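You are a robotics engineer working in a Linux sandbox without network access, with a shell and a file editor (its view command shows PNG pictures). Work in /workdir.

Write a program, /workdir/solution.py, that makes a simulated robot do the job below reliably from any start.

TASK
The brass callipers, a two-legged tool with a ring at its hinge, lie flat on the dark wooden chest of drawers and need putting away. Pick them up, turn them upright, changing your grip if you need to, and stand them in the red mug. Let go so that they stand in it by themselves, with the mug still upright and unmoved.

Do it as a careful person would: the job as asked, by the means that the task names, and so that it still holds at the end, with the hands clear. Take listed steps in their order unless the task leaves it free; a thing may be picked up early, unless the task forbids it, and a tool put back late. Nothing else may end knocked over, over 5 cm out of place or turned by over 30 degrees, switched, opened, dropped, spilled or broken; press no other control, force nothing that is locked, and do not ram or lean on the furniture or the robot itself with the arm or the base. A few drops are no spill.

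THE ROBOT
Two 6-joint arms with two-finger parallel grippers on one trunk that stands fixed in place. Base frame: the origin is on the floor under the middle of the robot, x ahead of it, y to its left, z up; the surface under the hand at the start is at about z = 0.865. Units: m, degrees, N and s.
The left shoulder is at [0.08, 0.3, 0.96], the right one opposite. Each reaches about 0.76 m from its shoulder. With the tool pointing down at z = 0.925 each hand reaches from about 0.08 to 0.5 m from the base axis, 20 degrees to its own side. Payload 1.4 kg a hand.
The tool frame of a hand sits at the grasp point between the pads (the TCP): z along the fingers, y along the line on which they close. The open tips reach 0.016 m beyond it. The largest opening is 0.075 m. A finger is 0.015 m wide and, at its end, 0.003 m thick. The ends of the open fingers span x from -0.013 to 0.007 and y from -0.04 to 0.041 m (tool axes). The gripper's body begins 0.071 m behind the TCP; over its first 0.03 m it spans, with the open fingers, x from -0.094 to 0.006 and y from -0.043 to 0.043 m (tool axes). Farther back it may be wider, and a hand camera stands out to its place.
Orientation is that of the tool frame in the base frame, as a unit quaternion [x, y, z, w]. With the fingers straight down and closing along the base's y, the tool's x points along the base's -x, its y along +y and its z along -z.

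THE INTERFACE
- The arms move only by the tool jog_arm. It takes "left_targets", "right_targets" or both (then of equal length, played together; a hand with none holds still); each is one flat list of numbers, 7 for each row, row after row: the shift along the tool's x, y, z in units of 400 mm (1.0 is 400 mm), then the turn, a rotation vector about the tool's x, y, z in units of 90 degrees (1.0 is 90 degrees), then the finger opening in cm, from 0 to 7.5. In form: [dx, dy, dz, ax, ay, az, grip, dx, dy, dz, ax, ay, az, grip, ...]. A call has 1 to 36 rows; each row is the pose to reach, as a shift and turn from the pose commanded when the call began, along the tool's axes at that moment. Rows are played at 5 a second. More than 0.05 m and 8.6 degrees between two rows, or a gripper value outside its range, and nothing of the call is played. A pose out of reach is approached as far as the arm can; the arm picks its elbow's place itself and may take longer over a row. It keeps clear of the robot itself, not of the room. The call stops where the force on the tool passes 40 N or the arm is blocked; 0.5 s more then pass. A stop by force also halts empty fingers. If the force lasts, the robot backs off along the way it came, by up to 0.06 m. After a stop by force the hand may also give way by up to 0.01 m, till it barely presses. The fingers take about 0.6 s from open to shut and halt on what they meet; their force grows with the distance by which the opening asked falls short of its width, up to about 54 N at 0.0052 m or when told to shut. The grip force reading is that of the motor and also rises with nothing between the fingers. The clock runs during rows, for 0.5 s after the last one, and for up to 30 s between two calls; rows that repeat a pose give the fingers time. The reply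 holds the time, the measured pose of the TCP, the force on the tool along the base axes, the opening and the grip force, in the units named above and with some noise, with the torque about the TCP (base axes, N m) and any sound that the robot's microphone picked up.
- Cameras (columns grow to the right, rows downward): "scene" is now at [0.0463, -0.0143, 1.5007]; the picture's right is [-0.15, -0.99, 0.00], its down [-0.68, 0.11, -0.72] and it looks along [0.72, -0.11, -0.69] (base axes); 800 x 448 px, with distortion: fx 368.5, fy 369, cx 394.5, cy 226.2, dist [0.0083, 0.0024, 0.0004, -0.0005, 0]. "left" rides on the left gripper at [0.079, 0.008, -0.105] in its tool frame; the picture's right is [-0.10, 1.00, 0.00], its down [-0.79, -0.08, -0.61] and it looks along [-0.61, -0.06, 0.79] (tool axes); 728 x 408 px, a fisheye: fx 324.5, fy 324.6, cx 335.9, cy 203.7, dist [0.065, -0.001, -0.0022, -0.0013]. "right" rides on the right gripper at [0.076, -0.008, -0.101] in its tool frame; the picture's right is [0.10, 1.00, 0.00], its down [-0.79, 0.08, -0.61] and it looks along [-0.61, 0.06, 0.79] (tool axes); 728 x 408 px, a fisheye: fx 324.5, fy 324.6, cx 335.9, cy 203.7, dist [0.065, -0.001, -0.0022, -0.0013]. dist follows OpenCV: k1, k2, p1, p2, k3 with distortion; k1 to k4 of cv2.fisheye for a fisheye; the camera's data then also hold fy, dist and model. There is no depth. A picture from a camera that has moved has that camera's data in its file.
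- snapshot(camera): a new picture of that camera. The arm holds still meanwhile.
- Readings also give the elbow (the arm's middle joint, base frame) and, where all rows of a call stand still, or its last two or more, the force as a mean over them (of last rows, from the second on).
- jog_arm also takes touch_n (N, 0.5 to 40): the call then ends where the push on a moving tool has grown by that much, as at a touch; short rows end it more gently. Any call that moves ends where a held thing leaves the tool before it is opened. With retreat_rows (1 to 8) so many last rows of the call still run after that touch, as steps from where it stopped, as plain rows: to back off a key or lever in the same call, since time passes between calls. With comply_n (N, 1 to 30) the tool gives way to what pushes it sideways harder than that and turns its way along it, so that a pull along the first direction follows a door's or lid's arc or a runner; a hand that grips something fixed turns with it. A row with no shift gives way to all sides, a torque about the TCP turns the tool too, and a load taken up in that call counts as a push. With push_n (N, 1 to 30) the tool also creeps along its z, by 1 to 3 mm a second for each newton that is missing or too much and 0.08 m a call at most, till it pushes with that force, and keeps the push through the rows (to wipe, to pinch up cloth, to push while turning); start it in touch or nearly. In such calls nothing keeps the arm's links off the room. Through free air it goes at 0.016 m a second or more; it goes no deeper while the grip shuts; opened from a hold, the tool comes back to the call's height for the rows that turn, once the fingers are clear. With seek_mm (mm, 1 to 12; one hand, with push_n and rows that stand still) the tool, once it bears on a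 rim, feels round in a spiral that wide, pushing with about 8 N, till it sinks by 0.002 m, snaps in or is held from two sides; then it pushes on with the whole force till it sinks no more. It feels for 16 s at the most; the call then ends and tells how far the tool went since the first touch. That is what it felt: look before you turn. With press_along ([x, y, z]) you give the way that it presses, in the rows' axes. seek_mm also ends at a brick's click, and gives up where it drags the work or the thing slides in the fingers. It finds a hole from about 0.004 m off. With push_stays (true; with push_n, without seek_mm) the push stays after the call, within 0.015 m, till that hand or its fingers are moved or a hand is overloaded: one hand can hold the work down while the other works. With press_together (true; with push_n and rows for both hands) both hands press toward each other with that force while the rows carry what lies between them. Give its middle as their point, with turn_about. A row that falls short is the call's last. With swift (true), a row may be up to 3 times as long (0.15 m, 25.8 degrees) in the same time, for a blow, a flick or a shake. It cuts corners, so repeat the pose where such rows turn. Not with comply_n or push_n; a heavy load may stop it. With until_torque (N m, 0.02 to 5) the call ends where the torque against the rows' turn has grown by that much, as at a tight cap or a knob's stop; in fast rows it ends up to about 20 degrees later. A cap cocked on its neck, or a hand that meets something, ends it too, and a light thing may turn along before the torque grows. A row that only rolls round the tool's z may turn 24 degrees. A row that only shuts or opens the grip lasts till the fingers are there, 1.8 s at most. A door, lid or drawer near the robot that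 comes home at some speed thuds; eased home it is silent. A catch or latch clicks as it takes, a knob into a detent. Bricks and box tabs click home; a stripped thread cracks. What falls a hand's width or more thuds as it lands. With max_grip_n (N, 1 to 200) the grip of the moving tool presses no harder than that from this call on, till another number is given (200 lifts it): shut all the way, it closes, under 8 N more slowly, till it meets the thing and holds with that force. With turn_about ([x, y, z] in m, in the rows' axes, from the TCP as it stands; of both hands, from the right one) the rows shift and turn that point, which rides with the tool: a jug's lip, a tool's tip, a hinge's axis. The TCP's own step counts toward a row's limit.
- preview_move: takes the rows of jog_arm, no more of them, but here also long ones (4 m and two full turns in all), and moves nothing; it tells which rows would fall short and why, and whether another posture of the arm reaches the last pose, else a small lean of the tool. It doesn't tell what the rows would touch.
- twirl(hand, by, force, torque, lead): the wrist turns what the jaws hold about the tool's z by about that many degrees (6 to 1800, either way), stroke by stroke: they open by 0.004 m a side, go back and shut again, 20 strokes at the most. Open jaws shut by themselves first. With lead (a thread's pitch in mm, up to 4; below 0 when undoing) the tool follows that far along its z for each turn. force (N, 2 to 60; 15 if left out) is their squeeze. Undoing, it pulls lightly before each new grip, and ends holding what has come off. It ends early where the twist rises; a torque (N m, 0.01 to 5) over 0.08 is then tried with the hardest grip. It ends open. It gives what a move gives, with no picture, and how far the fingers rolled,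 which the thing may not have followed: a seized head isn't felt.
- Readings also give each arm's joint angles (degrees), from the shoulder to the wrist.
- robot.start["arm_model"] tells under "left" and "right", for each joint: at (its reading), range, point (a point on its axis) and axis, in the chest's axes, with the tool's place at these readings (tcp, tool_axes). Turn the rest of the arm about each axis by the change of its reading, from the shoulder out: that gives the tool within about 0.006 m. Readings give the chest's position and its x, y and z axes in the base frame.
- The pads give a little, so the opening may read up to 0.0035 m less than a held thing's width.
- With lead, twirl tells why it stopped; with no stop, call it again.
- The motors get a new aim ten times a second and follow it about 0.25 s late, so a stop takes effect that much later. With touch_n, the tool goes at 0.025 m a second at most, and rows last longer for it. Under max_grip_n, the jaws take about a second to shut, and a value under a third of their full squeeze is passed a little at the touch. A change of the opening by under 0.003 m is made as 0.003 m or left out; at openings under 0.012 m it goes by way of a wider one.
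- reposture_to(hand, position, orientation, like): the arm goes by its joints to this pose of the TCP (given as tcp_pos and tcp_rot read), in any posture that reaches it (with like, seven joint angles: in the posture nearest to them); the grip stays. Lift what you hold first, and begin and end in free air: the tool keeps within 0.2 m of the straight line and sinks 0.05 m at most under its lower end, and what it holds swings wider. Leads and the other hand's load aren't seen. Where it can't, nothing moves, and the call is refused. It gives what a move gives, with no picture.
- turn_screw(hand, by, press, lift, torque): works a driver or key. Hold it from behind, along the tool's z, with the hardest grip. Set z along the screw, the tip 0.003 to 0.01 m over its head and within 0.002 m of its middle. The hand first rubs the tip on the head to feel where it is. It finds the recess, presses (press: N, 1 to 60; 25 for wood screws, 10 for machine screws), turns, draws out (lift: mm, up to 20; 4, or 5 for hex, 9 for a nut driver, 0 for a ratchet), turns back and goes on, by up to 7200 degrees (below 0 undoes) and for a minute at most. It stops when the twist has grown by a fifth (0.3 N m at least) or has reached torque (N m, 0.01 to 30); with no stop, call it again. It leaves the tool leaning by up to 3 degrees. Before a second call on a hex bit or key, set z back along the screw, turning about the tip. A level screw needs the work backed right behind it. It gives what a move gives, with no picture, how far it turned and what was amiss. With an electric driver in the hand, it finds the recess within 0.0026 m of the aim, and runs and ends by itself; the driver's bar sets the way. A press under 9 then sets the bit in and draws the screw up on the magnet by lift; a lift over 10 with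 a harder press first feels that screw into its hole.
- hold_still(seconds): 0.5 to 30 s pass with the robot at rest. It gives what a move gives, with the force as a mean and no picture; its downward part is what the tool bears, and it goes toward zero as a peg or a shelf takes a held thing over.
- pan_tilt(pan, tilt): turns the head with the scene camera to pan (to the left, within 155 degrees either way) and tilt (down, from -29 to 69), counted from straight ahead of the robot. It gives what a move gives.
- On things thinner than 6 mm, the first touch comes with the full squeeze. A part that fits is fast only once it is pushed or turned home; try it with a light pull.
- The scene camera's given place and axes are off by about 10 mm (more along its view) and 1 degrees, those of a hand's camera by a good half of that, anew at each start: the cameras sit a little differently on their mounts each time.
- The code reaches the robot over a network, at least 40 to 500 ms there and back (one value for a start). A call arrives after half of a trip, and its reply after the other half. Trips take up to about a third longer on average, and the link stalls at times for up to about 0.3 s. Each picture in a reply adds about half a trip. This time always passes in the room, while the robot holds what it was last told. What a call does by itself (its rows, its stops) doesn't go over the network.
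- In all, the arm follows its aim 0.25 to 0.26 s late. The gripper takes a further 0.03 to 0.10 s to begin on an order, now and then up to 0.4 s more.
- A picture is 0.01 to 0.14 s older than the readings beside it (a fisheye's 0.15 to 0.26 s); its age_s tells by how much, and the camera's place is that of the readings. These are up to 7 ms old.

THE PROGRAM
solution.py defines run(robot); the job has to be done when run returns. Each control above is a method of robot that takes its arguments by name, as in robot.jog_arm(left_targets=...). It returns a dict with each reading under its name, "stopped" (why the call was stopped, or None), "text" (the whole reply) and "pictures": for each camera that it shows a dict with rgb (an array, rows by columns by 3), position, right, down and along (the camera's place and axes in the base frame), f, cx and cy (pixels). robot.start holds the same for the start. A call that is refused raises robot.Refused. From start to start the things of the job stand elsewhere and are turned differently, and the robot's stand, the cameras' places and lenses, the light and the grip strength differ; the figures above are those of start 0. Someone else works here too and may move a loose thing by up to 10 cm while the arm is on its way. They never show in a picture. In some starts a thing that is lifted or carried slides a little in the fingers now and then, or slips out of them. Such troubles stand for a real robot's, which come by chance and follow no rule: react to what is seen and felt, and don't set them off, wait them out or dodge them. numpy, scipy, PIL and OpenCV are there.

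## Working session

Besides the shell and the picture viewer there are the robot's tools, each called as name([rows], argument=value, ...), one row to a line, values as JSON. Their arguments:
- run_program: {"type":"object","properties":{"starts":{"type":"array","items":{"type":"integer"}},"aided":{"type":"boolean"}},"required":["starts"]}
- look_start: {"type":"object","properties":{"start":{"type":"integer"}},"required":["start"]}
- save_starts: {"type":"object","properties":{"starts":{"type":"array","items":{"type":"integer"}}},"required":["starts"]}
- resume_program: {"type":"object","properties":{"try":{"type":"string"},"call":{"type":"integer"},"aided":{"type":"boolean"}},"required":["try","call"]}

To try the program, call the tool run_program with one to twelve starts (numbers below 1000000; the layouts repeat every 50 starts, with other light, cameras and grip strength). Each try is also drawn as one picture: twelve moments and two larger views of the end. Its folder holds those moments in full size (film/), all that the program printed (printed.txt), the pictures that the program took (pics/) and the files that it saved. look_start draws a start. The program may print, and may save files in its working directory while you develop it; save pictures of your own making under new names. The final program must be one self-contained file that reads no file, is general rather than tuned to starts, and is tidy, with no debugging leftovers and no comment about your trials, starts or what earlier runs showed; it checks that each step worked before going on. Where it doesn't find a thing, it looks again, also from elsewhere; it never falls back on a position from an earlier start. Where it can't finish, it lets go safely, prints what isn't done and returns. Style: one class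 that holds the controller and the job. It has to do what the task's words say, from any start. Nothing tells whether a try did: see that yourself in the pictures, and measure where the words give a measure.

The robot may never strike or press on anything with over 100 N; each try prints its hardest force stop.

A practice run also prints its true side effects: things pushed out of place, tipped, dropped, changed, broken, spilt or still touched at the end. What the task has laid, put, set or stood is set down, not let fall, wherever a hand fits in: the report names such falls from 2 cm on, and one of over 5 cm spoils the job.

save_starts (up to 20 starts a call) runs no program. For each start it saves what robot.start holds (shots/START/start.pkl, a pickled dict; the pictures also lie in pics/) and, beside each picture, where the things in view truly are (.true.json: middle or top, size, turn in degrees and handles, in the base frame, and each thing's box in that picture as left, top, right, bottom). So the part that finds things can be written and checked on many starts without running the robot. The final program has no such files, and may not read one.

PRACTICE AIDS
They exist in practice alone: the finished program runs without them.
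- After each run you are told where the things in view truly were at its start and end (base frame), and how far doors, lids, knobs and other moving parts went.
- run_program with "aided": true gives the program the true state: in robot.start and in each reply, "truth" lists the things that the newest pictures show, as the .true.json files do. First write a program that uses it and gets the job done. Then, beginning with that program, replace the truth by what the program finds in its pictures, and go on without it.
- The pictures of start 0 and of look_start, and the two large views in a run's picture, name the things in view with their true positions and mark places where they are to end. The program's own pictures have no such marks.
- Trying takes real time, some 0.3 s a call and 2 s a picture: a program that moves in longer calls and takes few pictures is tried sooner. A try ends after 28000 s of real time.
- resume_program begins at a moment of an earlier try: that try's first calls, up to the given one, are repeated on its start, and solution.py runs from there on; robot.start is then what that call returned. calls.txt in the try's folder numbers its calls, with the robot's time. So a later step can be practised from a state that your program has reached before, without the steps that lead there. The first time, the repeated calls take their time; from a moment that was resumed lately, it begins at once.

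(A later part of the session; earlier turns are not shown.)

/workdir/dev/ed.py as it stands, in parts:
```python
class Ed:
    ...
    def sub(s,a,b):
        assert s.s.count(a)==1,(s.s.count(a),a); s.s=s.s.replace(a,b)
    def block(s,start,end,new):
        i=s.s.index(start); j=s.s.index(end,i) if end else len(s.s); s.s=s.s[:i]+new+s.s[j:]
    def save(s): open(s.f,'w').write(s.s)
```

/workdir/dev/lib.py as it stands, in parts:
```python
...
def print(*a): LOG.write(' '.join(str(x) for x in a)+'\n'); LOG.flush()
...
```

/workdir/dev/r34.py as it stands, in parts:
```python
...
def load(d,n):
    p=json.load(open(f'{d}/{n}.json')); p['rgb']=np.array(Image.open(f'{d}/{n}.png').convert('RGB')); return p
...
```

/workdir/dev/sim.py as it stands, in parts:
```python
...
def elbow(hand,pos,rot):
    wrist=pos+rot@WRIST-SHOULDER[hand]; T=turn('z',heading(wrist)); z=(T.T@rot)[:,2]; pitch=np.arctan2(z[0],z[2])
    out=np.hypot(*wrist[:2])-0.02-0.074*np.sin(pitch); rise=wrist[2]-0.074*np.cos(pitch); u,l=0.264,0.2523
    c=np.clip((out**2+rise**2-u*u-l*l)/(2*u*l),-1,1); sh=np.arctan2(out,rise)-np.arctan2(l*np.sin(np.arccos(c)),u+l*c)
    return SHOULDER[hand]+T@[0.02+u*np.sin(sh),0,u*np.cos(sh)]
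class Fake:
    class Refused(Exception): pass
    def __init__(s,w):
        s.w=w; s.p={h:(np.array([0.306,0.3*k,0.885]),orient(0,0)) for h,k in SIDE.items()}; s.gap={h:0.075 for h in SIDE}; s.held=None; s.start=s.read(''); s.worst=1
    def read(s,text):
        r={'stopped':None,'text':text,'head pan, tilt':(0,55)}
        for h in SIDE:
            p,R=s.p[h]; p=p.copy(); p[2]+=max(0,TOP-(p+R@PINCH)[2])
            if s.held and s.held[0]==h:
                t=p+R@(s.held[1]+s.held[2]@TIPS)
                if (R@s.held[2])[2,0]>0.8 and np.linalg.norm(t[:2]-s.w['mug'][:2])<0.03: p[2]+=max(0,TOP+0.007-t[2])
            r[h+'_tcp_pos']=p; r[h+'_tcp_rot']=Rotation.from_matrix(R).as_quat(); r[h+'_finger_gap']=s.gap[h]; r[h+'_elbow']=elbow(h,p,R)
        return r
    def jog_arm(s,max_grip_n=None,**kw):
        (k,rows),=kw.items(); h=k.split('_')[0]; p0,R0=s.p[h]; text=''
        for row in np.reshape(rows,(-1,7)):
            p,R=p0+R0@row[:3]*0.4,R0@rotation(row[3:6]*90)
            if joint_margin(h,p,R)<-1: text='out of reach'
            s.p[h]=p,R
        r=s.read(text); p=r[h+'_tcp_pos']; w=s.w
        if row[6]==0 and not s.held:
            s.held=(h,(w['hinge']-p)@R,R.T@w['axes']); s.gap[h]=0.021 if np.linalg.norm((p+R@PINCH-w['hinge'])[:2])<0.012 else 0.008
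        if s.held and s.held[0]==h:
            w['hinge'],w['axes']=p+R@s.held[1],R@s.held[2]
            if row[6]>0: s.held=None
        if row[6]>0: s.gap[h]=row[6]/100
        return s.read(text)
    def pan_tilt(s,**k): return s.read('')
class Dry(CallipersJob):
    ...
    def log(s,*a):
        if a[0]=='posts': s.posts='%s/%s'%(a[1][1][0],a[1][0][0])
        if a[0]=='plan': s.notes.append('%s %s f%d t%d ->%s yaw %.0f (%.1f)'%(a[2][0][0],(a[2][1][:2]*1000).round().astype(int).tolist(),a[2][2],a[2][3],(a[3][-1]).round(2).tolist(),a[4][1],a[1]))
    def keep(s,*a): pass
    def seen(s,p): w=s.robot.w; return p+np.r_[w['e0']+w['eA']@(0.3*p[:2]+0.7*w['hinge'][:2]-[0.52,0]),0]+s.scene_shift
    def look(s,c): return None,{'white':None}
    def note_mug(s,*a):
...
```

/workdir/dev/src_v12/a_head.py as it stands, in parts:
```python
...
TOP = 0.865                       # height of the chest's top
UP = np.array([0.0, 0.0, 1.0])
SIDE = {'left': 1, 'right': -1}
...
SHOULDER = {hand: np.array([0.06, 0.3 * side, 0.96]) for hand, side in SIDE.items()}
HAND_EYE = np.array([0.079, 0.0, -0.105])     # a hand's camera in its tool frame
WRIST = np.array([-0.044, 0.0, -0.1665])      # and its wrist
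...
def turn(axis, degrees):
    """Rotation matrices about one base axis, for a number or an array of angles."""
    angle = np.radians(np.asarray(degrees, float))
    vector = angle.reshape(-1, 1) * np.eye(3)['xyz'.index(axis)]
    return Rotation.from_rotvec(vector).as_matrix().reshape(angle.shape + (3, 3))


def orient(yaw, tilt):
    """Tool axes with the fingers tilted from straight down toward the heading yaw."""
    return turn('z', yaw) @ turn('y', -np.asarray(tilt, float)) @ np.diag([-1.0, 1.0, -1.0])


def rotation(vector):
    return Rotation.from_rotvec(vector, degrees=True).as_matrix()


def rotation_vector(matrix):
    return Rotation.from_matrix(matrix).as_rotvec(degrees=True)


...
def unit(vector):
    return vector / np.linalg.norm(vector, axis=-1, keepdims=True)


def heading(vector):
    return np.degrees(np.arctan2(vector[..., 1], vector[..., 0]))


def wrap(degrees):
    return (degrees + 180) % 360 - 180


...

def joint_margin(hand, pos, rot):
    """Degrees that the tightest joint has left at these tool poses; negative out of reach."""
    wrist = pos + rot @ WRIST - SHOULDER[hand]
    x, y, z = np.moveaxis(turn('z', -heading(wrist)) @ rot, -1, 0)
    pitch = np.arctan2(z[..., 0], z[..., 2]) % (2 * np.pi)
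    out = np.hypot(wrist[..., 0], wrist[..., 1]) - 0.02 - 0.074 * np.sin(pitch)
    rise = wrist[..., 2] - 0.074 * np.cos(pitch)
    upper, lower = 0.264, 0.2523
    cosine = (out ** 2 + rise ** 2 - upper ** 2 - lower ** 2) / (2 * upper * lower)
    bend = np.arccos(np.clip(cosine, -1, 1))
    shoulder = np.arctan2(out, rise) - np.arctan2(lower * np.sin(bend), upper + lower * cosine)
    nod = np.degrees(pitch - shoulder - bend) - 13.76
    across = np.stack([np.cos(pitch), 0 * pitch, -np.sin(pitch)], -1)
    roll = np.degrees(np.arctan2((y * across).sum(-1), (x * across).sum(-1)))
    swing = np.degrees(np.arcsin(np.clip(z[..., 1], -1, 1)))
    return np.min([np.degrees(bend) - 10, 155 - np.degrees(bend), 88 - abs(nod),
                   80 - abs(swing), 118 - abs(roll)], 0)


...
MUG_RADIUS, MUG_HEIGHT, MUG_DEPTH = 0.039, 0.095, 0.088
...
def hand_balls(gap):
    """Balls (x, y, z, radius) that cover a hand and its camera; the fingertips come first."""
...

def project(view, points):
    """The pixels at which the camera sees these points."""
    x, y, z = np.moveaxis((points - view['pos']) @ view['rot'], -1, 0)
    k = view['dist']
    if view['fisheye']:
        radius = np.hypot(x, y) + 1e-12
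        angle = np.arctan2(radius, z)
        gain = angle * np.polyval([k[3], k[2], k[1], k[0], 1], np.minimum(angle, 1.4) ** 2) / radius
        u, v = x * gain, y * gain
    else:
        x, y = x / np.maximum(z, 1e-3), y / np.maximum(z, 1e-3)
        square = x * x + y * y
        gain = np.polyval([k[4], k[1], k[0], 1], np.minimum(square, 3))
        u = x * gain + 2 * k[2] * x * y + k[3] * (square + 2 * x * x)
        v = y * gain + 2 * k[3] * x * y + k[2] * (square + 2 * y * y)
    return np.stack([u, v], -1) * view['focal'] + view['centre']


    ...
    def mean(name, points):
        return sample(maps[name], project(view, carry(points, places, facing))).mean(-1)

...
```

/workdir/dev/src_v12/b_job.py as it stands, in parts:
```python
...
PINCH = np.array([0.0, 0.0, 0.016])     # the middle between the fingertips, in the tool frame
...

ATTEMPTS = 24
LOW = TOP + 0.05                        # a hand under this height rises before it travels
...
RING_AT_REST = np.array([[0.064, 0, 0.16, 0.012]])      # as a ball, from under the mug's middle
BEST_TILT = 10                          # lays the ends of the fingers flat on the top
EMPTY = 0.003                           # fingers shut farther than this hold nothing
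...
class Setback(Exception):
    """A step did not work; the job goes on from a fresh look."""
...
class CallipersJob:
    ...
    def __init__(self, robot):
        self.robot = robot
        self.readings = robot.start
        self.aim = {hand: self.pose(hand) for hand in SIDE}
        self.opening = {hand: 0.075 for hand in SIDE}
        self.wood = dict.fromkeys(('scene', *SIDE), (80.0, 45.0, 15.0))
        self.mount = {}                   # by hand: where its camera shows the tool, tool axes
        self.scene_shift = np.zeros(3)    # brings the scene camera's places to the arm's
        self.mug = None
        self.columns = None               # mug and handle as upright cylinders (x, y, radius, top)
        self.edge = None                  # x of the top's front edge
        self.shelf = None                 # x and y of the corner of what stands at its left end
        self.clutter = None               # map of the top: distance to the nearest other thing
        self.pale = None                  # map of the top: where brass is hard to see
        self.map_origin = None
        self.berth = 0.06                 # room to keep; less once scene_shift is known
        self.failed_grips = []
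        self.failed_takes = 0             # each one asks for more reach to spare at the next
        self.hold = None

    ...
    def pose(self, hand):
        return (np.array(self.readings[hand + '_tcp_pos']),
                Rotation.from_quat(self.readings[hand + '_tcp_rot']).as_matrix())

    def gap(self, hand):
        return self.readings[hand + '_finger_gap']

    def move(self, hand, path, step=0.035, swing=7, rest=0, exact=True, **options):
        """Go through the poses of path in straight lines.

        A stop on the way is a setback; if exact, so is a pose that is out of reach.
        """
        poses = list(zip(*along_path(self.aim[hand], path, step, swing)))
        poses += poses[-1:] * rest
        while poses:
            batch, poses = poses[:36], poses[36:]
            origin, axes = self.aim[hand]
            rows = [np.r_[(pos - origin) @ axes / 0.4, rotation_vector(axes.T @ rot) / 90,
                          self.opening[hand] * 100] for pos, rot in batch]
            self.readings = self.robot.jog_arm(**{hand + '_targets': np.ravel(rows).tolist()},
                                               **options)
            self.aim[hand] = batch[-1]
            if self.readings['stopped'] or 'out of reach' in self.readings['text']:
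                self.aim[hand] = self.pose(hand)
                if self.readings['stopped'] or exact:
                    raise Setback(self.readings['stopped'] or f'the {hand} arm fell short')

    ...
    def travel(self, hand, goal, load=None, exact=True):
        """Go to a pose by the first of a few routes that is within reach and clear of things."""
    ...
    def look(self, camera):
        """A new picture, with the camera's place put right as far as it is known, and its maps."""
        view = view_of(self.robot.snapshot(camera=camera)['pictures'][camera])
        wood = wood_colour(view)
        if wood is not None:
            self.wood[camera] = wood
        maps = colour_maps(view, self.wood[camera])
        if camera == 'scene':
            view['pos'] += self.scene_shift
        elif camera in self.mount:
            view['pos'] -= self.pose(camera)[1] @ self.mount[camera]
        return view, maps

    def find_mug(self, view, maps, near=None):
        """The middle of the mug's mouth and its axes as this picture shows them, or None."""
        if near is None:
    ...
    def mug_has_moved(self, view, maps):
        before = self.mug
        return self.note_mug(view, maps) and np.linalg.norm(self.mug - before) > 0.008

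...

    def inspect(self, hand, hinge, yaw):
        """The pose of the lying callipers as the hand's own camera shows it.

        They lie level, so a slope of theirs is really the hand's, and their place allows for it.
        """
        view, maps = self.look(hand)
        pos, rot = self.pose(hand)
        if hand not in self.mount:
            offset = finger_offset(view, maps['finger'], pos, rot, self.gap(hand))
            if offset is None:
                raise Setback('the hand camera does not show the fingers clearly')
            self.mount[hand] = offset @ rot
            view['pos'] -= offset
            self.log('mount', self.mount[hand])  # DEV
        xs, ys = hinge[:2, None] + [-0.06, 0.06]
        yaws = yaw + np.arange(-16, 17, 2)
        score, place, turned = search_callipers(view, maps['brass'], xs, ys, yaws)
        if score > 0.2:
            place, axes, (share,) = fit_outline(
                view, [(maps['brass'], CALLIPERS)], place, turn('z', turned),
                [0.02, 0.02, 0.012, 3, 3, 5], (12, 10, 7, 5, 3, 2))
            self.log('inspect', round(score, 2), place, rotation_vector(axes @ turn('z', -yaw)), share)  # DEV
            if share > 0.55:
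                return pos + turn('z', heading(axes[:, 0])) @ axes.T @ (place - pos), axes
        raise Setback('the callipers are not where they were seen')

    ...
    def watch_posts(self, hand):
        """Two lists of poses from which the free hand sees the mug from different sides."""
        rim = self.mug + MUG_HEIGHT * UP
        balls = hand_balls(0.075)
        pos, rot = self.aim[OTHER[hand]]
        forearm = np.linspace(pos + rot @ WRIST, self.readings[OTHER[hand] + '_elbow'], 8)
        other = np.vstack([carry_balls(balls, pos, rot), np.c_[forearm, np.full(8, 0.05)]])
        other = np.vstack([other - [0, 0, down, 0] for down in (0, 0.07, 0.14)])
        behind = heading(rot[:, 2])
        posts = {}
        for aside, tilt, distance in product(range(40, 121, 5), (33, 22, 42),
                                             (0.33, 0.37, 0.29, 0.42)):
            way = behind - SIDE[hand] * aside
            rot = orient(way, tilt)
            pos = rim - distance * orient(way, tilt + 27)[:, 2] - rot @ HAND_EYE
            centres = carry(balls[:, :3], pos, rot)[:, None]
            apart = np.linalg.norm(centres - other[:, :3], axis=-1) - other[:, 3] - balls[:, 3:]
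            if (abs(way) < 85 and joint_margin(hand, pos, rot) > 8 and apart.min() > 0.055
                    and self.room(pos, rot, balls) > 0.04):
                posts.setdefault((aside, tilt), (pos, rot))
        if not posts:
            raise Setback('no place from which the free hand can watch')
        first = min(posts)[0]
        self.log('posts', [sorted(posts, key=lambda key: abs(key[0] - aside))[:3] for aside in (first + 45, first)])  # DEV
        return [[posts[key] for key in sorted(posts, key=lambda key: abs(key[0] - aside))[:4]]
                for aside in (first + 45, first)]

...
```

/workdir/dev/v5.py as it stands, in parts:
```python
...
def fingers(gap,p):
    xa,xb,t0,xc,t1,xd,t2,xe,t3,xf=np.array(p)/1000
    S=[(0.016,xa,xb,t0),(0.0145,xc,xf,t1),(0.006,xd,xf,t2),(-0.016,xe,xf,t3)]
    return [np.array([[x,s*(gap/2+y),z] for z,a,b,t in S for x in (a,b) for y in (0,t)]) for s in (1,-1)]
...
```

```bash
cd /workdir && cat dev/ed.py; sed -n 1,45p runs/032_start400/log.txt | cut -c1-200; grep -n "DEV" dev/src/b_job.py | cut -c1-200
```

```text
class Ed:
    def __init__(s,f): s.f='/workdir/dev/src/'+f; s.s=open(s.f).read()
    def sub(s,a,b):
        assert s.s.count(a)==1,(s.s.count(a),a); s.s=s.s.replace(a,b)
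    def block(s,start,end,new):
        i=s.s.index(start); j=s.s.index(end,i) if end else len(s.s); s.s=s.s[:i]+new+s.s[j:]
    def save(s): open(s.f,'w').write(s.s)
#1 t2 l at 304 299 930.8 lag -2 0 -4 r0.8 g75.0 
#2 t3 l at 256 361 991.8 lag 6 2 2 r0.7 g75.0 
#3 t5 r at 304 -302 931.0 lag -3 -0 -4 r0.7 g75.0 
#4 t6 r at 252 -359 987.8 lag 2 0 -2 r0.5 g75.0 
#5 pan_tilt {'pan': 0, 'tilt': 55}
#6 snap scene None None
edge 0.292 shelf [0.422, 0.276]
mug 0.920 [0.476, 0.0948, 0.865] [38.3, -8.9, 0.0]mm (0.652, 1.000)
standing 0.200 0.115
lying 0.520 [0.5427, -0.0297, 0.87] -0.577 0.979
plan 0.811 (right, [-90.0, -20.0, 0.0]mm, 0, 6) [[0.5427, -0.0297], [0.5427, -0.0297], [0.4827, -0.0747]] [-0.5773, -0.5773] edge 0.292
#7 t40 r at 383 -30 1007.5 lag 1 -2 3 r0.6 g34.2 
#8 snap scene None None
mug 0.920 [0.476, 0.0948, 0.865] [23.2, -6.3, -0.0]mm (0.651, 1.000)
#9 snap right None None
mount [-4.4, -8.0, 16.0]mm
inspect 0.800 [0.5678, -0.0207, 0.8706] [-0.2675, -1.4419, -0.1108] 0.947
agree [21.6, 9.7, -0.0]mm -0.108
#10 t44 r at 252 -359 990.7 lag 2 1 1 r0.6 g34.2 
#11 snap scene None None
lying 0.520 [0.5426, -0.0298, 0.87] -0.619 0.978
#12 t49 r at 385 -29 1008.0 lag 2 -2 4 r0.4 g34.2 
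#13 snap scene None None
mug 0.930 [0.4759, 0.0949, 0.865] [30.7, -13.3, 0.0]mm (0.630, 1.000)
#14 snap right None None
inspect 0.790 [0.5689, -0.0206, 0.8704] [-0.1, -1.6, -0.1] 0.943
agree [22.2, 9.4, -0.0]mm -0.083
plan 1.935 (right, [-75.0, -17.5, 0.0]mm, 0, 14) [[0.5649, -0.0203], [0.5649, -0.0203], [0.4749, -0.0653]] [-0.5773, -0.5773] edge 0.314
#15 t80 r at 484 -36 902.1 lag -1 1 4 r0.9 g34.2 
#16 t81 r at 484 -36 898.6 lag -1 2 5 r0.6 g34.2 
#17 snap right None None
follow 0.990 [0.5644, -0.0183, 0.8717] [-0.5, 2.1, 4.3]mm [0.2583, -0.1477, 0.7599] 0.865
#18 t82 r at 484 -36 898.6 lag -0 1 5 r0.6 g34.2 
contact expected 0.880
#19 t83 r at 484 -37 888.7 lag -0 1 5 r0.4 g34.2 
#20 t84 r at 485 -36 883.9 lag -0 1 4 r0.5 g34.2 
#21 t86 r at 485 -36 883.0 lag 0 2 7 r0.5 g34.2 
#22 t87 r at 485 -36 882.9 lag 0 2 11 r0.5 g34.2 
#23 t88 r at 485 -36 883.2 lag 0 2 5 r0.5 g34.2 
#24 t90 r at 485 -36 883.1 lag 0 1 5 r0.4 g8.0 
#25 t94 r at 407 -78 883.1 lag 12 4 5 r2.3 g8.0 
#26 t95 r at 396 -82 883.0 lag 12 5 5 r2.4 g8.0 
#27 t96 r at 393 -84 882.7 lag 1 -0 1 r0.6 g8.0 
#28 t98 r at 394 -81 883.1 lag 2 3 2 r1.3 g27.8 
#29 t99 r at 390 -83 904.7 lag -2 0 -7 r1.1 g27.8 
261:        self.log('mug', round(score, 2), place, rotation_vector(axes), shares)  # DEV
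303:        self.log('lying', round(score, 2), hinge, heading(axes[:, 0]), share)  # DEV
317:        self.keep('map', (taken, self.pale, self.edge, hinge, yaw, self.columns))  # DEV
342:            self.log('edge', self.edge, 'shelf', self.shelf)  # DEV
366:            self.log('mount', self.mount[hand])  # DEV
374:            self.log('inspect', round(score, 2), place, rotation_vector(axes @ turn('z', -yaw)), share)  # DEV
388:        self.log('follow', round(scores.max(), 2), place, place - hinge, rotation_vector(found @ axes.T), share)  # DEV
502:                self.log('plan', plan[0], (plan[1].hand, plan[1].spot.place, plan[1].facing, plan[1].tilt), plan[2][[0, 3, -1], :2], plan[3][[0, -1]], 'edge', self.edge)  # DEV
585:            self.log('agree', offset, wrap(heading(axes[:, 0]) - yaw))  # DEV
631:            self.log('contact expected', contact)  # DEV
639:            self.log('miss', miss)  # DEV
727:        self.log('gripped', (place - hinge) @ rot, rotation_vector(rot.T @ found @ load[1].T), share)  # DEV
728:        self.keep('fit', (hand, view['pos'], view['rot'], place, found, None))  # DEV
756:        self.log('posts', [sorted(posts, key=lambda key: abs(key[0] - aside))[:3] for aside in (first + 45, first)])  # DEV
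777:        self.log('held', camera, place - tips, rotation_vector(found @ axes.T), share)  # DEV
778:        self.keep('fit', (camera, view['pos'], view['rot'], place - found @ TIPS, found, self.mug))  # DEV
828:            self.log('aim', miss @ turn('z', heading(axes[:, 1]) - 90), 'error', error, 'lean', axes[:, 0])  # DEV
829:            self.keep('aim', (tips + error - self.mug, axes))  # DEV
855:            self.log('TROUBLE legs not seen inside')  # DEV
879:                self.log('floor', self.pose(hand)[0][2] - mouth[2] + MUG_DEPTH)  # DEV
882:            self.log('TROUBLE not in')  # DEV
924:                self.log('SETBACK', setback)  # DEV
```

```bash
cd /workdir && cat > dev/watch_err.py <<'E'
import os; os.environ['OMP_NUM_THREADS']=os.environ['OPENBLAS_NUM_THREADS']='1'
import sys,glob,pickle,re,json
exec(open('/workdir/dev/src/a_head.py').read())
np.set_printoptions(suppress=True,linewidth=190,precision=1)
def arr(l,k=0):
    m=list(re.finditer(r'(\[[^\[\]]*\])(mm)?',l))[k]; return np.array(eval(m.group(1)))/(1000 if m.group(2) else 1)
rows=[]
for d in sorted(glob.glob('/workdir/runs/0[23]*'),key=lambda d:int(d.split('start')[-1])%50):
    if int(d.split('/')[-1][:3])<24: continue
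    try: K=pickle.load(open(d+'/keep.pkl','rb'))
    except Exception: continue
    log=open(d+'/log.txt').read().split('\n'); S={s['n']:s for t,s in K if t=='snap'}; n=0; W=[]; H=[]; first=None
    for i,l in enumerate(log):
        if l.startswith('#') and ' snap ' in l: n=int(l[1:].split()[0])
        if l.startswith('mug') and S[n]['camera']=='scene': mug=arr(l); first=mug if first is None else first
        if l.startswith('mug') and S[n]['camera']!='scene':
            s=S[n]; h=s['camera']; pos=np.array(s['state'][h+'_tcp_pos']); rot=Rotation.from_quat(s['state'][h+'_tcp_rot']).as_matrix()
            arm=turn('z',heading(pos+rot@WRIST-SHOULDER[h])); seen=arr(l); ax=rotation(arr(l,1)); mid=seen+0.06*ax[:,2]
            el=lambda p: np.degrees(np.arcsin(unit(p-pos)[2]))
            r=np.linalg.norm(mid-pos); by_height=np.degrees(np.arcsin((mid[2]-pos[2])/r)-np.arcsin((TOP+0.06-pos[2])/r))
            W.append([*(-arr(l,1)@arm)[:2],by_height,wrap(heading(mid-pos)-heading(arm[:,0])),r*100]); hand=h
        if l.startswith('held') and 'scene' not in l: H.append(np.r_[arr(l,1)])
    if W: W=np.array(W); print(int(d.split('start')[-1])%50,d.split('/')[-1][-3:],hand[0],'axis roll',W[:3,0],'pitch',W[:3,1],'by height',W[:3,2],'az',W[:3,3].round(),'held',np.mean(H[:2],0))
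E
python dev/watch_err.py
```

```text
0 250 l axis roll [-2.1 -0.9 -1. ] pitch [2.6 0.6 0.8] by height [4.  3.3 3.5] az [-14.  65.  66.] held [-1.1 -0.6 -2. ]
0 400 l axis roll [-2.6 -1.  -1.1] pitch [2.5 0.1 0. ] by height [4.  3.3 3.2] az [-15.  65.  65.] held [ 1.1 -1.  -0.9]
1 351 l axis roll [-1.1 -2.3 -2.3] pitch [-1.6 -2.1 -2.1] by height [-2.9  1.1  1.1] az [-9. 79. 78.] held [-1.2 -0.2 -0.7]
2 302 l axis roll [3.2 2.6 2.4] pitch [0.1 3.7 3.8] by height [-0.8 -2.1 -2.1] az [-13.  64.  64.] held [ 1.3 -0.3  1.7]
2 252 l axis roll [3.3 2.1 2.1] pitch [0.3 3.5 3.5] by height [ 0.2 -1.  -1.1] az [-8. 64. 65.] held [0.4 0.1 1.3]
3 253 l axis roll [-1.6 -1.3 -1.3] pitch [3.1 0.1 0. ] by height [-1.2  0.5  0.3] az [-60.  27.  27.] held [ 2.5 -2.2 -0.3]
4 254 l axis roll [-1.7  1.   1.2] pitch [-0.5 -0.1  0. ] by height [-1.1  2.   2.1] az [-80. -19. -19.] held [ 2.9 -3.8  2.1]
4 304 l axis roll [0.5 1.2 1.1] pitch [-0.6  5.1  5.4] by height [-0.3  3.6  3.7] az [-59.  41.  42.] held [-5.4  1.9  1.7]
5 455 l axis roll [ 0.7 -1.  -0.6] pitch [-0.1  3.5  3.1] by height [3.5 5.  4.7] az [-24.  64.  64.] held [-0.6  0.1  2.1]
5 355 l axis roll [-0.3 -0.6 -0.4] pitch [-1.   2.9  3. ] by height [0.1 3.5 3.5] az [-33.  58.  59.] held [-0.8  0.4  1.4]
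6 256 l axis roll [1.7 2.5 2.7] pitch [-1.3  0.5  0.6] by height [ 0.6 -2.6 -2.7] az [-33.  68.  68.] held [-2.9  1.7  0.5]
7 357 l axis roll [1.1 0.8 0.6] pitch [2.2 0.9 1.2] by height [3.  0.6 0.9] az [-12.  65.  65.] held [ 1.2 -0.2 -0.7]
8 308 l axis roll [0.8 2.3 2.3] pitch [-1.1 -2.1 -1.4] by height [ 0.7 -2.7 -2.5] az [-54.  54.  54.] held [-2.7  1.1  0.4]
9 259 l axis roll [1.1 0.6 0.6] pitch [2.3 3.4 3.3] by height [5.4 3.1 3.1] az [-22.  62.  62.] held [ 1.1 -0.9  0.8]
10 360 l axis roll [-0.3 -1.2 -0.2] pitch [3.8 2.7 3.8] by height [4.  2.6 4.6] az [-17. -20.  -9.] held [ 7.1 -4.   0.1]
10 360 l axis roll [-0.7 -0.4 -0.4] pitch [3. 3. 3.] by height [3.7 1.6 1.6] az [-17.  64.  64.] held [ 1.2 -1.2 -1.6]
11 311 l axis roll [-2.2 -1.9 -1.8] pitch [3.1 2.1 2. ] by height [3.1 3.5 3.6] az [-26.  56.  56.] held [ 1.6 -0.6 -1.2]
11 261 l axis roll [-2.1 -0.9 -2.2] pitch [2.3 1.4 3. ] by height [ 0.4  1.  -0.7] az [-32.  51. -51.] held [ 2.2 -1.8 -0. ]
12 312 l axis roll [3.2 2.4 2.4] pitch [-1.1  0.5  0.7] by height [ 3.1 -1.6 -1.6] az [-44.  66.  66.] held [-3.7  1.9  0.6]
13 363 l axis roll [-2.1 -0.8 -0.9] pitch [2.8 3.4 3.5] by height [4.2 3.9 3.8] az [-18.  68.  69.] held [ 1.6 -1.  -1. ]
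13 413 l axis roll [-1.8 -1.1 -1.2] pitch [3. 4. 4.] by height [4.5 3.9 4. ] az [-16.  70.  70.] held [ 0.7 -1.6 -1.3]
14 264 l axis roll [ 0.4 -1.1  0.5] pitch [-4.  -2.3 -4. ] by height [-4.9 -1.4 -5. ] az [-39.  69. -39.] held [-0.4 -0.1  0.5]
14 514 l axis roll [ 0.3 -1.9 -2.2] pitch [-4.2 -2.4 -2.3] by height [-5.4 -0.7 -0.6] az [-45.  70.  70.] held [0.4 0.1 0.1]
15 365 l axis roll [0.2 1.  0.9] pitch [-1.1  3.1  3.4] by height [-0.4  1.4  1.3] az [-47.  61.  61.] held [ 1.3 -1.3  1.5]
15 365 l axis roll [0.2 0.9 1. ] pitch [-1.3  3.6  3.5] by height [-0.3  1.4  1.4] az [-48.  60.  61.] held [-1.2 -0.6  0.9]
16 316 l axis roll [-0.5 -0.6 -0.5] pitch [2.2 2.6 2.5] by height [2.9 3.4 3.3] az [-37.  53.  53.] held [-3.6  1.9  1.1]
16 466 l axis roll [-1.4 -0.7 -0. ] pitch [2.3 1.9 1.4] by height [2.1 2.6 2.2] az [-36.  54.  54.] held [-6.2  4.9  0.4]
17 267 l axis roll [-0.6 -0.3 -0.8] pitch [-2.1 -3.  -2. ] by height [-2.1  7.9  1.4] az [ 5. 80. 77.] held [-1.1  0.3 -0.9]
18 368 l axis roll [ 0.2 -1.  -0.9] pitch [2.4 3.3 3.5] by height [2.8 3.1 3. ] az [-29.  63.  63.] held [ 0.6 -0.7  0.3]
19 269 l axis roll [-0.6 -1.4 -0.5] pitch [-2.3 -0.7 -2. ] by height [-0.7  1.8 -0.2] az [-36.  69. -39.] held [-1.9 -0.1  0.3]
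20 370 l axis roll [-1.3 -0.3 -0. ] pitch [-5.3 -2.7 -2.7] by height [-6.7 -2.1 -2.3] az [-49.  71.  71.] held [0.8 0.  0.7]
21 321 l axis roll [-0.5 -0.9 -0.9] pitch [-1.4  0.5  0.5] by height [-2.6  1.   1.2] az [-30.  77.  77.] held [-0.   0.2  0.6]
22 372 l axis roll [-0.7  0.1 -0. ] pitch [1.  1.1 1.1] by height [0.8 3.  2.9] az [-76.  -2.  -2.] held [-2.9  1.9  0.7]
23 273 l axis roll [ 4.2  0.1 -0. ] pitch [-4.4 -4.6 -5. ] by height [-5.9 -6.8 -6.9] az [-73.  27.  27.] held [ 2.8 -1.5 -0.3]
23 323 l axis roll [ 3.1 -0.2  0.1] pitch [-1.3 -4.9 -5.4] by height [ 4.4 -5.6 -5.1] az [-51. -51.  54.] held [ 4.2 -1.9 -0.4]
23 273 r axis roll [-0.7  0.8  0.7] pitch [ 0.5 -0.2 -0.2] by height [-0.9 -1.6 -1.8] az [47. 15. 15.] held [-3.3 -4.8  3.2]
24 374 l axis roll [-1.8 -2.8 -2.9] pitch [2.5 1.  1. ] by height [3.  4.8 4.9] az [-18.  60.  60.] held [-0.3  1.1  0.9]
24 474 l axis roll [-1.2 -1.3 -0.9] pitch [1.2 0.9 0.7] by height [1.  2.8 2.7] az [-14.  64.  64.] held [0.4 0.8 0.4]
25 375 l axis roll [-3.5 -2.4 -2.3] pitch [-1.5 -4.3 -4.1] by height [-6.5 -1.9 -1.9] az [-21.  69.  69.] held [-0.4 -0.5 -1.7]
25 425 l axis roll [-3.1 -2.7 -2.7] pitch [-1.4 -3.7 -3.6] by height [-2.7  2.   2. ] az [-27.  64.  64.] held [-0.3 -0.1 -1.9]
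25 475 l axis roll [-2.6 -3.1 -2.7] pitch [ 1.  -4.  -4.2] by height [-3.4 -0.4 -0.5] az [-64.  56.  56.] held [-4.   1.9 -0.5]
26 376 l axis roll [-3.5 -4.3 -4.3] pitch [3.1 1.3 1.2] by height [-0.3  5.   5.2] az [-42.  65.  65.] held [-1.   0.4  1.1]
27 327 l axis roll [2.5 2.5 2.5] pitch [-2.8 -0.7 -0.3] by height [-1.6 -5.2 -5. ] az [-48.  47.  47.] held [ 3.1 -1.9  0.8]
28 278 l axis roll [-0.5  0.9  1.2] pitch [3.1 4.9 4.6] by height [4.5 5.3 4.7] az [-46.  51.  51.] held [-1.1  1.2  1.8]
29 429 l axis roll [1.  2.4 2.3] pitch [1.2 1.2 1.7] by height [ 2.5 -0.4 -0.3] az [-51.  47.  47.] held [ 1.1 -0.9  1.8]
29 479 l axis roll [2.  2.7 2.8] pitch [0.5 2.4 1.7] by height [ 1.7 -0.9 -1. ] az [-54.  43.  43.] held [-0.1 -0.4  1.6]
29 329 l axis roll [1.2 2.1 1.9] pitch [1.  2.1 1.9] by height [3.8 0.7 0.7] az [-47.  51.  51.] held [ 1.5 -0.7  0.5]
```

```bash
cd /workdir && python - <<'E'
import sys; sys.path.insert(0,'dev')
from ed import Ed
a=Ed('a_head.py')
a.sub('''def joint_margin(hand, pos, rot):''','''def droop_turn(hand, pos, rot, degrees):
    """Rotations that tip the tool in these poses down about the axis on which its arm bends."""
    facing = turn('z', heading(pos + rot @ WRIST - SHOULDER[hand]))
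    return facing @ turn('y', degrees) @ np.swapaxes(facing, -1, -2)


def joint_margin(hand, pos, rot):''')
a.sub('''def project(view, points):''','''def swung(view, pivot, turned):
    """The same picture with its camera turned about a point."""
    return {**view, 'pos': pivot + turned @ (view['pos'] - pivot), 'rot': turned @ view['rot']}


def project(view, points):''')
a.save()
b=Ed('b_job.py')
b.s=b.s.replace('joint_margin(','self.margin(')
b.sub('''        self.readings = robot.start
''','''        self.readings = robot.start
        self.droop = dict.fromkeys(SIDE, 0.0)     # how far a hand tips down from its read pose
        self.ungauged = list(SIDE)
''')
b.sub('''        return (np.array(self.readings[hand + '_tcp_pos']),
                Rotation.from_quat(self.readings[hand + '_tcp_rot']).as_matrix())
''','''        pos = np.array(self.readings[hand + '_tcp_pos'])
        rot = Rotation.from_quat(self.readings[hand + '_tcp_rot']).as_matrix()
        return pos, droop_turn(hand, pos, rot, self.droop[hand]) @ rot

    def as_read(self, hand, pos, rot):
        """These tool poses as the motors read them."""
        return pos, droop_turn(hand, pos, rot, -self.droop[hand]) @ rot

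    def margin(self, hand, pos, rot):
        return joint_margin(hand, *self.as_read(hand, pos, rot))
''')
b.sub('''            origin, axes = self.aim[hand]
            rows = [np.r_[(pos - origin) @ axes / 0.4, rotation_vector(axes.T @ rot) / 90,
                          self.opening[hand] * 100] for pos, rot in batch]
''','''            (origin, axes), *targets = (self.as_read(hand, *p) for p in (self.aim[hand], *batch))
            rows = [np.r_[(pos - origin) @ axes / 0.4, rotation_vector(axes.T @ rot) / 90,
                          self.opening[hand] * 100] for pos, rot in targets]
''')
b.sub('''            view['pos'] += self.scene_shift
        elif camera in self.mount:
            view['pos'] -= self.pose(camera)[1] @ self.mount[camera]
        return view, maps
''','''            view['pos'] += self.scene_shift
            return view, maps
        pos, rot = self.pose(camera)
        view = swung(view, pos, droop_turn(camera, pos, rot, self.droop[camera]))
        view['pos'] -= rot @ self.mount.get(camera, np.zeros(3))
        return view, maps
''')
b.sub('''    def inspect(self, hand, hinge, yaw):''','''    def mug_post(self, way, tilt, distance):
        """The tool pose that has the mug's mouth in front of its camera, clear of the fingers."""
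        rot = orient(way, tilt)
        eye = self.mug + MUG_HEIGHT * UP - distance * orient(way, tilt + 27)[:, 2]
        return eye - rot @ HAND_EYE, rot

    def seen_droop(self, hand, view, maps, guess):
        """The hand's droop by the lean and the height of the mug in its picture, or None."""
        pos, rot = self.pose(hand)
        mug = self.find_mug(swung(view, pos, droop_turn(hand, pos, rot, guess)), maps, self.mug)
        if mug is None:
            return None
        out = (mug[0] - pos) * [1, 1, 0]
        lean, rise = -mug[1][:, 2] @ unit(out), (mug[0][2] - TOP - MUG_HEIGHT) / np.linalg.norm(out)
        self.log('droop', hand, guess, np.degrees(lean), np.degrees(rise))  # DEV
        return guess + np.degrees(2 * lean + rise) / 3

    def gauge(self, hand):
        """Sight the upright mug, and from now on allow for a droop beyond the usual."""
        way = heading(self.mug - SHOULDER[hand])
        posts = [self.mug_post(way, tilt, distance)
                 for distance, tilt in product((0.37, 0.42, 0.33, 0.5, 0.29), (33, 42, 22))]
        self.travel(hand, max(posts, key=lambda post: min(8, self.margin(hand, *post))), exact=False)
        view, maps = self.look(hand)
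        for guess in (0, 10, -10):
            rough = self.seen_droop(hand, view, maps, guess)
            droop = None if rough is None else self.seen_droop(hand, view, maps, rough)
            if droop is not None:
                break
        else:
            raise Setback(f'the {hand} hand does not see the mug')
        if abs(droop) > USUAL_DROOP:
            self.droop[hand] = droop
            pos, rot = self.aim[hand]
            self.aim[hand] = pos, droop_turn(hand, pos, rot, droop) @ rot
        self.log('gauged', hand, droop)  # DEV

    def inspect(self, hand, hinge, yaw):''')
b.sub('''        rim = self.mug + MUG_HEIGHT * UP
        balls = hand_balls(0.075)''','''        balls = hand_balls(0.075)''')
b.sub('''            rot = orient(way, tilt)
            pos = rim - distance * orient(way, tilt + 27)[:, 2] - rot @ HAND_EYE
''','''            pos, rot = self.mug_post(way, tilt, distance)
''')
b.sub('''BEST_TILT = 10 ''','''USUAL_DROOP = 6                         # what guiding the hands by their cameras makes up for
BEST_TILT = 10 ''')
b.save()
E
grep -n "def attempt" -A24 dev/src/b_job.py; cat dev/build.sh; sed -n 80,130p dev/sim.py
```

```text
934:    def attempt(self):
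935-        """Look, then do the next thing that is needed; tells whether the job is done."""
936-        if self.hold:
937-            self.lay_back()
938-        lying = self.survey()
939-        if lying is None:
940-            return True
941-        hinge, yaw = lying
942-        carriers, spare = self.carriers(), 0.005 + 0.01 * self.failed_takes
943-        tilts = {hand: float(self.hinge_tilt(hand, hinge, yaw, most, spare))
944-                 for hand, (most, _) in carriers.items()}
945-        hand = min(tilts, key=lambda hand: tilts[hand] / 5 + carriers[hand][1])
946-        if np.isfinite(tilts[hand]):
947-            self.take(hand, hinge, yaw, tilts[hand])
948-            self.stand()
949-        else:
950-            self.slide(carriers, hinge, yaw)
951-        return False
952-
953-    def wind_up(self):
954-        """Put down what is still held and take both hands away."""
955-        with suppress(Setback, self.robot.Refused):
956-            if self.hold:
957-                self.lay_back()
958-        with suppress(Setback, self.robot.Refused):
#!/bin/bash
cd /workdir
if [ "$1" = final ]; then cat dev/src/a_head.py dev/src/b_job.py | grep -v '# DEV$' > solution.py
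else cat dev/src/a_head.py dev/src/b_job.py dev/src/c_dev.py > solution.py; fi
python3 -m py_compile solution.py && wc -l solution.py
        d=turn('z',g.uniform(0,360))[:,0]*g.uniform(0.04,0.1)
        if mode=='cal': hinge+=d; yaw=g.uniform(-20,20)
        if mode=='mug': mug+=d
        if mode=='drop': hinge[:2]=cx+g.uniform(-0.19,0.03),cy+g.uniform(-0.08,0.2); yaw=g.uniform(-180,180)
        pts=carry(CALLIPERS_BALLS[:,:3],hinge,turn('z',yaw)); hd=mug+turn('z',handle)[:,0]*0.065
        if (np.linalg.norm((pts-mug)[:,:2],axis=1)-CALLIPERS_BALLS[:,3]).min()>0.05 and np.linalg.norm((pts-hd)[:,:2],axis=1).min()>0.025 and mug[0]>cx-0.18 and mug[1]<cy+0.26 and pts[:,0].min()>cx-0.23 and not ((abs(pts[:,0]-cx+0.08)<0.025)&(pts[:,1]<cy-0.095)).any(): break
    if mode=='real':
        import json,glob
        t={x['name']:x for x in json.load(open(sorted(glob.glob('/workdir/shots/%d/pics/*scene*.true.json'%(seed%50)))[0]))['things']}
        c,m=t['brass map callipers'],t['red mug']; cx,cy=c['centre'][:2]; hinge=np.array([cx+0.0345,cy,LYING_HEIGHT]); yaw=0.; mug=np.r_[m['top'][:2],TOP]; handle=m['yaw']
    return dict(cx=cx,cy=cy,mug=mug,hinge=hinge,axes=turn('z',yaw),handle=handle,g=g,slips=2*(mode=='slip'),e0=g.normal(0,0.009,2),eA=g.normal(0,0.06,(2,2)))
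if __name__=='__main__':
  mode=sys.argv[1]
  for seed in eval(sys.argv[2]):
    w=world(seed,mode); d='%d c(%.2f,%.2f) mug(%.2f,%.2f,%.0f) cal(%.2f,%.2f,%.0f)'%(seed,w['cx'],w['cy'],*w['mug'][:2],w['handle'],*w['hinge'][:2],heading(w['axes'][:,0]))
    stands_in_mug=lambda *a: w['axes'][2,0]>0.8; legs_in_mouth=lambda *a: True
    front_edge=lambda v:j.seen(np.array([w['cx']-0.22,0,0]))[0]; shelf_corner=lambda *a:j.seen(np.array([w['cx']-0.09,w['cy']+0.305,0]))[:2]
    j=Dry(Fake(w)); j.notes=['']; o=io.StringIO(); t0=time.time()
    with contextlib.redirect_stdout(o): j.run()
    out=o.getvalue().strip().split('\n'); ok=out[-1].startswith('The callipers stand')
    print('ok  ' if ok and len(out)==1 else 'OK* ' if ok else 'FAIL',d,' | '.join(j.notes),sorted(set(x[9:] for x in out[:-1])) or '','%.0fs'%(time.time()-t0),flush=True)
```

```bash
cd /workdir && python - <<'E'
import sys; sys.path.insert(0,'dev')
from ed import Ed
b=Ed('b_job.py')
b.sub('''        self.ungauged = list(SIDE)
''','''        self.to_gauge = 2 * list(SIDE)            # a hand gets a second try at that
''')
b.sub('''            return True
        hinge, yaw = lying
''','''            return True
        if self.to_gauge:
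            self.gauge(self.to_gauge.pop(0))
            return False
        hinge, yaw = lying
''')
b.block('''    def gauge(self, hand):''','''    def inspect(self''','''    def gauge(self, hand):
        """Sight the upright mug, and from now on allow for a droop beyond the usual."""
        posts = [self.mug_post(heading(self.mug - SHOULDER[hand]), tilt, distance)
                 for distance, tilt in product((0.37, 0.42, 0.33, 0.5, 0.29), (33, 42, 22))]
        post = max(posts, key=lambda post: min(8, self.margin(hand, *post)))
        self.travel(hand, post, exact=False)
        if self.mug_has_moved(*self.look('scene')):
            raise Setback('the mug has been moved')
        view, maps = self.look(hand)
        for guess in (0, 10, -10):
            rough = self.seen_droop(hand, view, maps, guess)
            droop = None if rough is None else self.seen_droop(hand, view, maps, rough)
            if droop is not None:
                break
        else:
            raise Setback(f'the {hand} hand does not see the mug')
        self.log('gauged', hand, droop, 'margin', self.margin(hand, *post), post[0])  # DEV
        self.to_gauge = [other for other in self.to_gauge if other != hand]
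        if abs(droop) > USUAL_DROOP:
            self.droop[hand] += droop
            pos, rot = self.aim[hand]
            self.aim[hand] = pos, droop_turn(hand, pos, rot, droop) @ rot

''')
b.sub('ATTEMPTS = 24','ATTEMPTS = 26')
b.save()
s=open('dev/sim.py').read()
s=s.replace("    def keep(s,*a): pass\n","""    def keep(s,*a): pass
    def seen_droop(s,hand,*a): return DROOP[hand]
""")
s=s.replace("class Fake:","DROOP=dict(zip(('left','right'),map(float,os.environ.get('DROOP','0,0').split(','))))\nclass Fake:")
s=s.replace("            p,R=s.p[h]; p=p.copy(); p[2]+=max(0,TOP-(p+R@PINCH)[2])","            p,R0=s.p[h]; R=droop_turn(h,p,R0,DROOP[h])@R0; p=p.copy(); p[2]+=max(0,TOP-(p+R@PINCH)[2])")
s=s.replace("r[h+'_tcp_rot']=Rotation.from_matrix(R).as_quat(); r[h+'_finger_gap']=s.gap[h]; r[h+'_elbow']=elbow(h,p,R)","r[h+'_tcp_rot']=Rotation.from_matrix(R0).as_quat(); r[h+'_finger_gap']=s.gap[h]; r[h+'_elbow']=elbow(h,p,R0)")
s=s.replace("        r=s.read(text); p=r[h+'_tcp_pos']; w=s.w\n","        r=s.read(text); p=r[h+'_tcp_pos']; w=s.w; R=droop_turn(h,p,R,DROOP[h])@R\n")
s=s.replace("        if a[0]=='posts'","        if a[0]=='gauged' and a[4]<8: s.notes.append('gauge %s margin %.0f'%(a[1],a[4]))\n        if a[0]=='posts'")
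open('dev/sim.py','w').write(s)
E
dev/build.sh && time DROOP=0,12 python dev/sim.py real "[34]"; time DROOP=0,0 python dev/sim.py real "[34]"
```

```text
1514 solution.py
ok   34 c(0.57,-0.07) mug(0.41,-0.00,95) cal(0.61,-0.07,0)  | r [-75, -18] f0 t6 ->[0.55, -0.11] yaw 0 (0.7) | right lean 11 grip 10 posts (45, 42)/(90, 33)  11s
ok   34 c(0.57,-0.07) mug(0.41,-0.00,95) cal(0.61,-0.07,0)  | r [-90, -20] f0 t14 ->[0.51, -0.13] yaw 10 (1.4) | right lean 11 grip 10 posts (45, 42)/(90, 33)  11s
real	0m12.535s
user	0m9.877s
sys	0m2.604s

real	0m12.305s
user	0m7.626s
sys	0m4.658s
```

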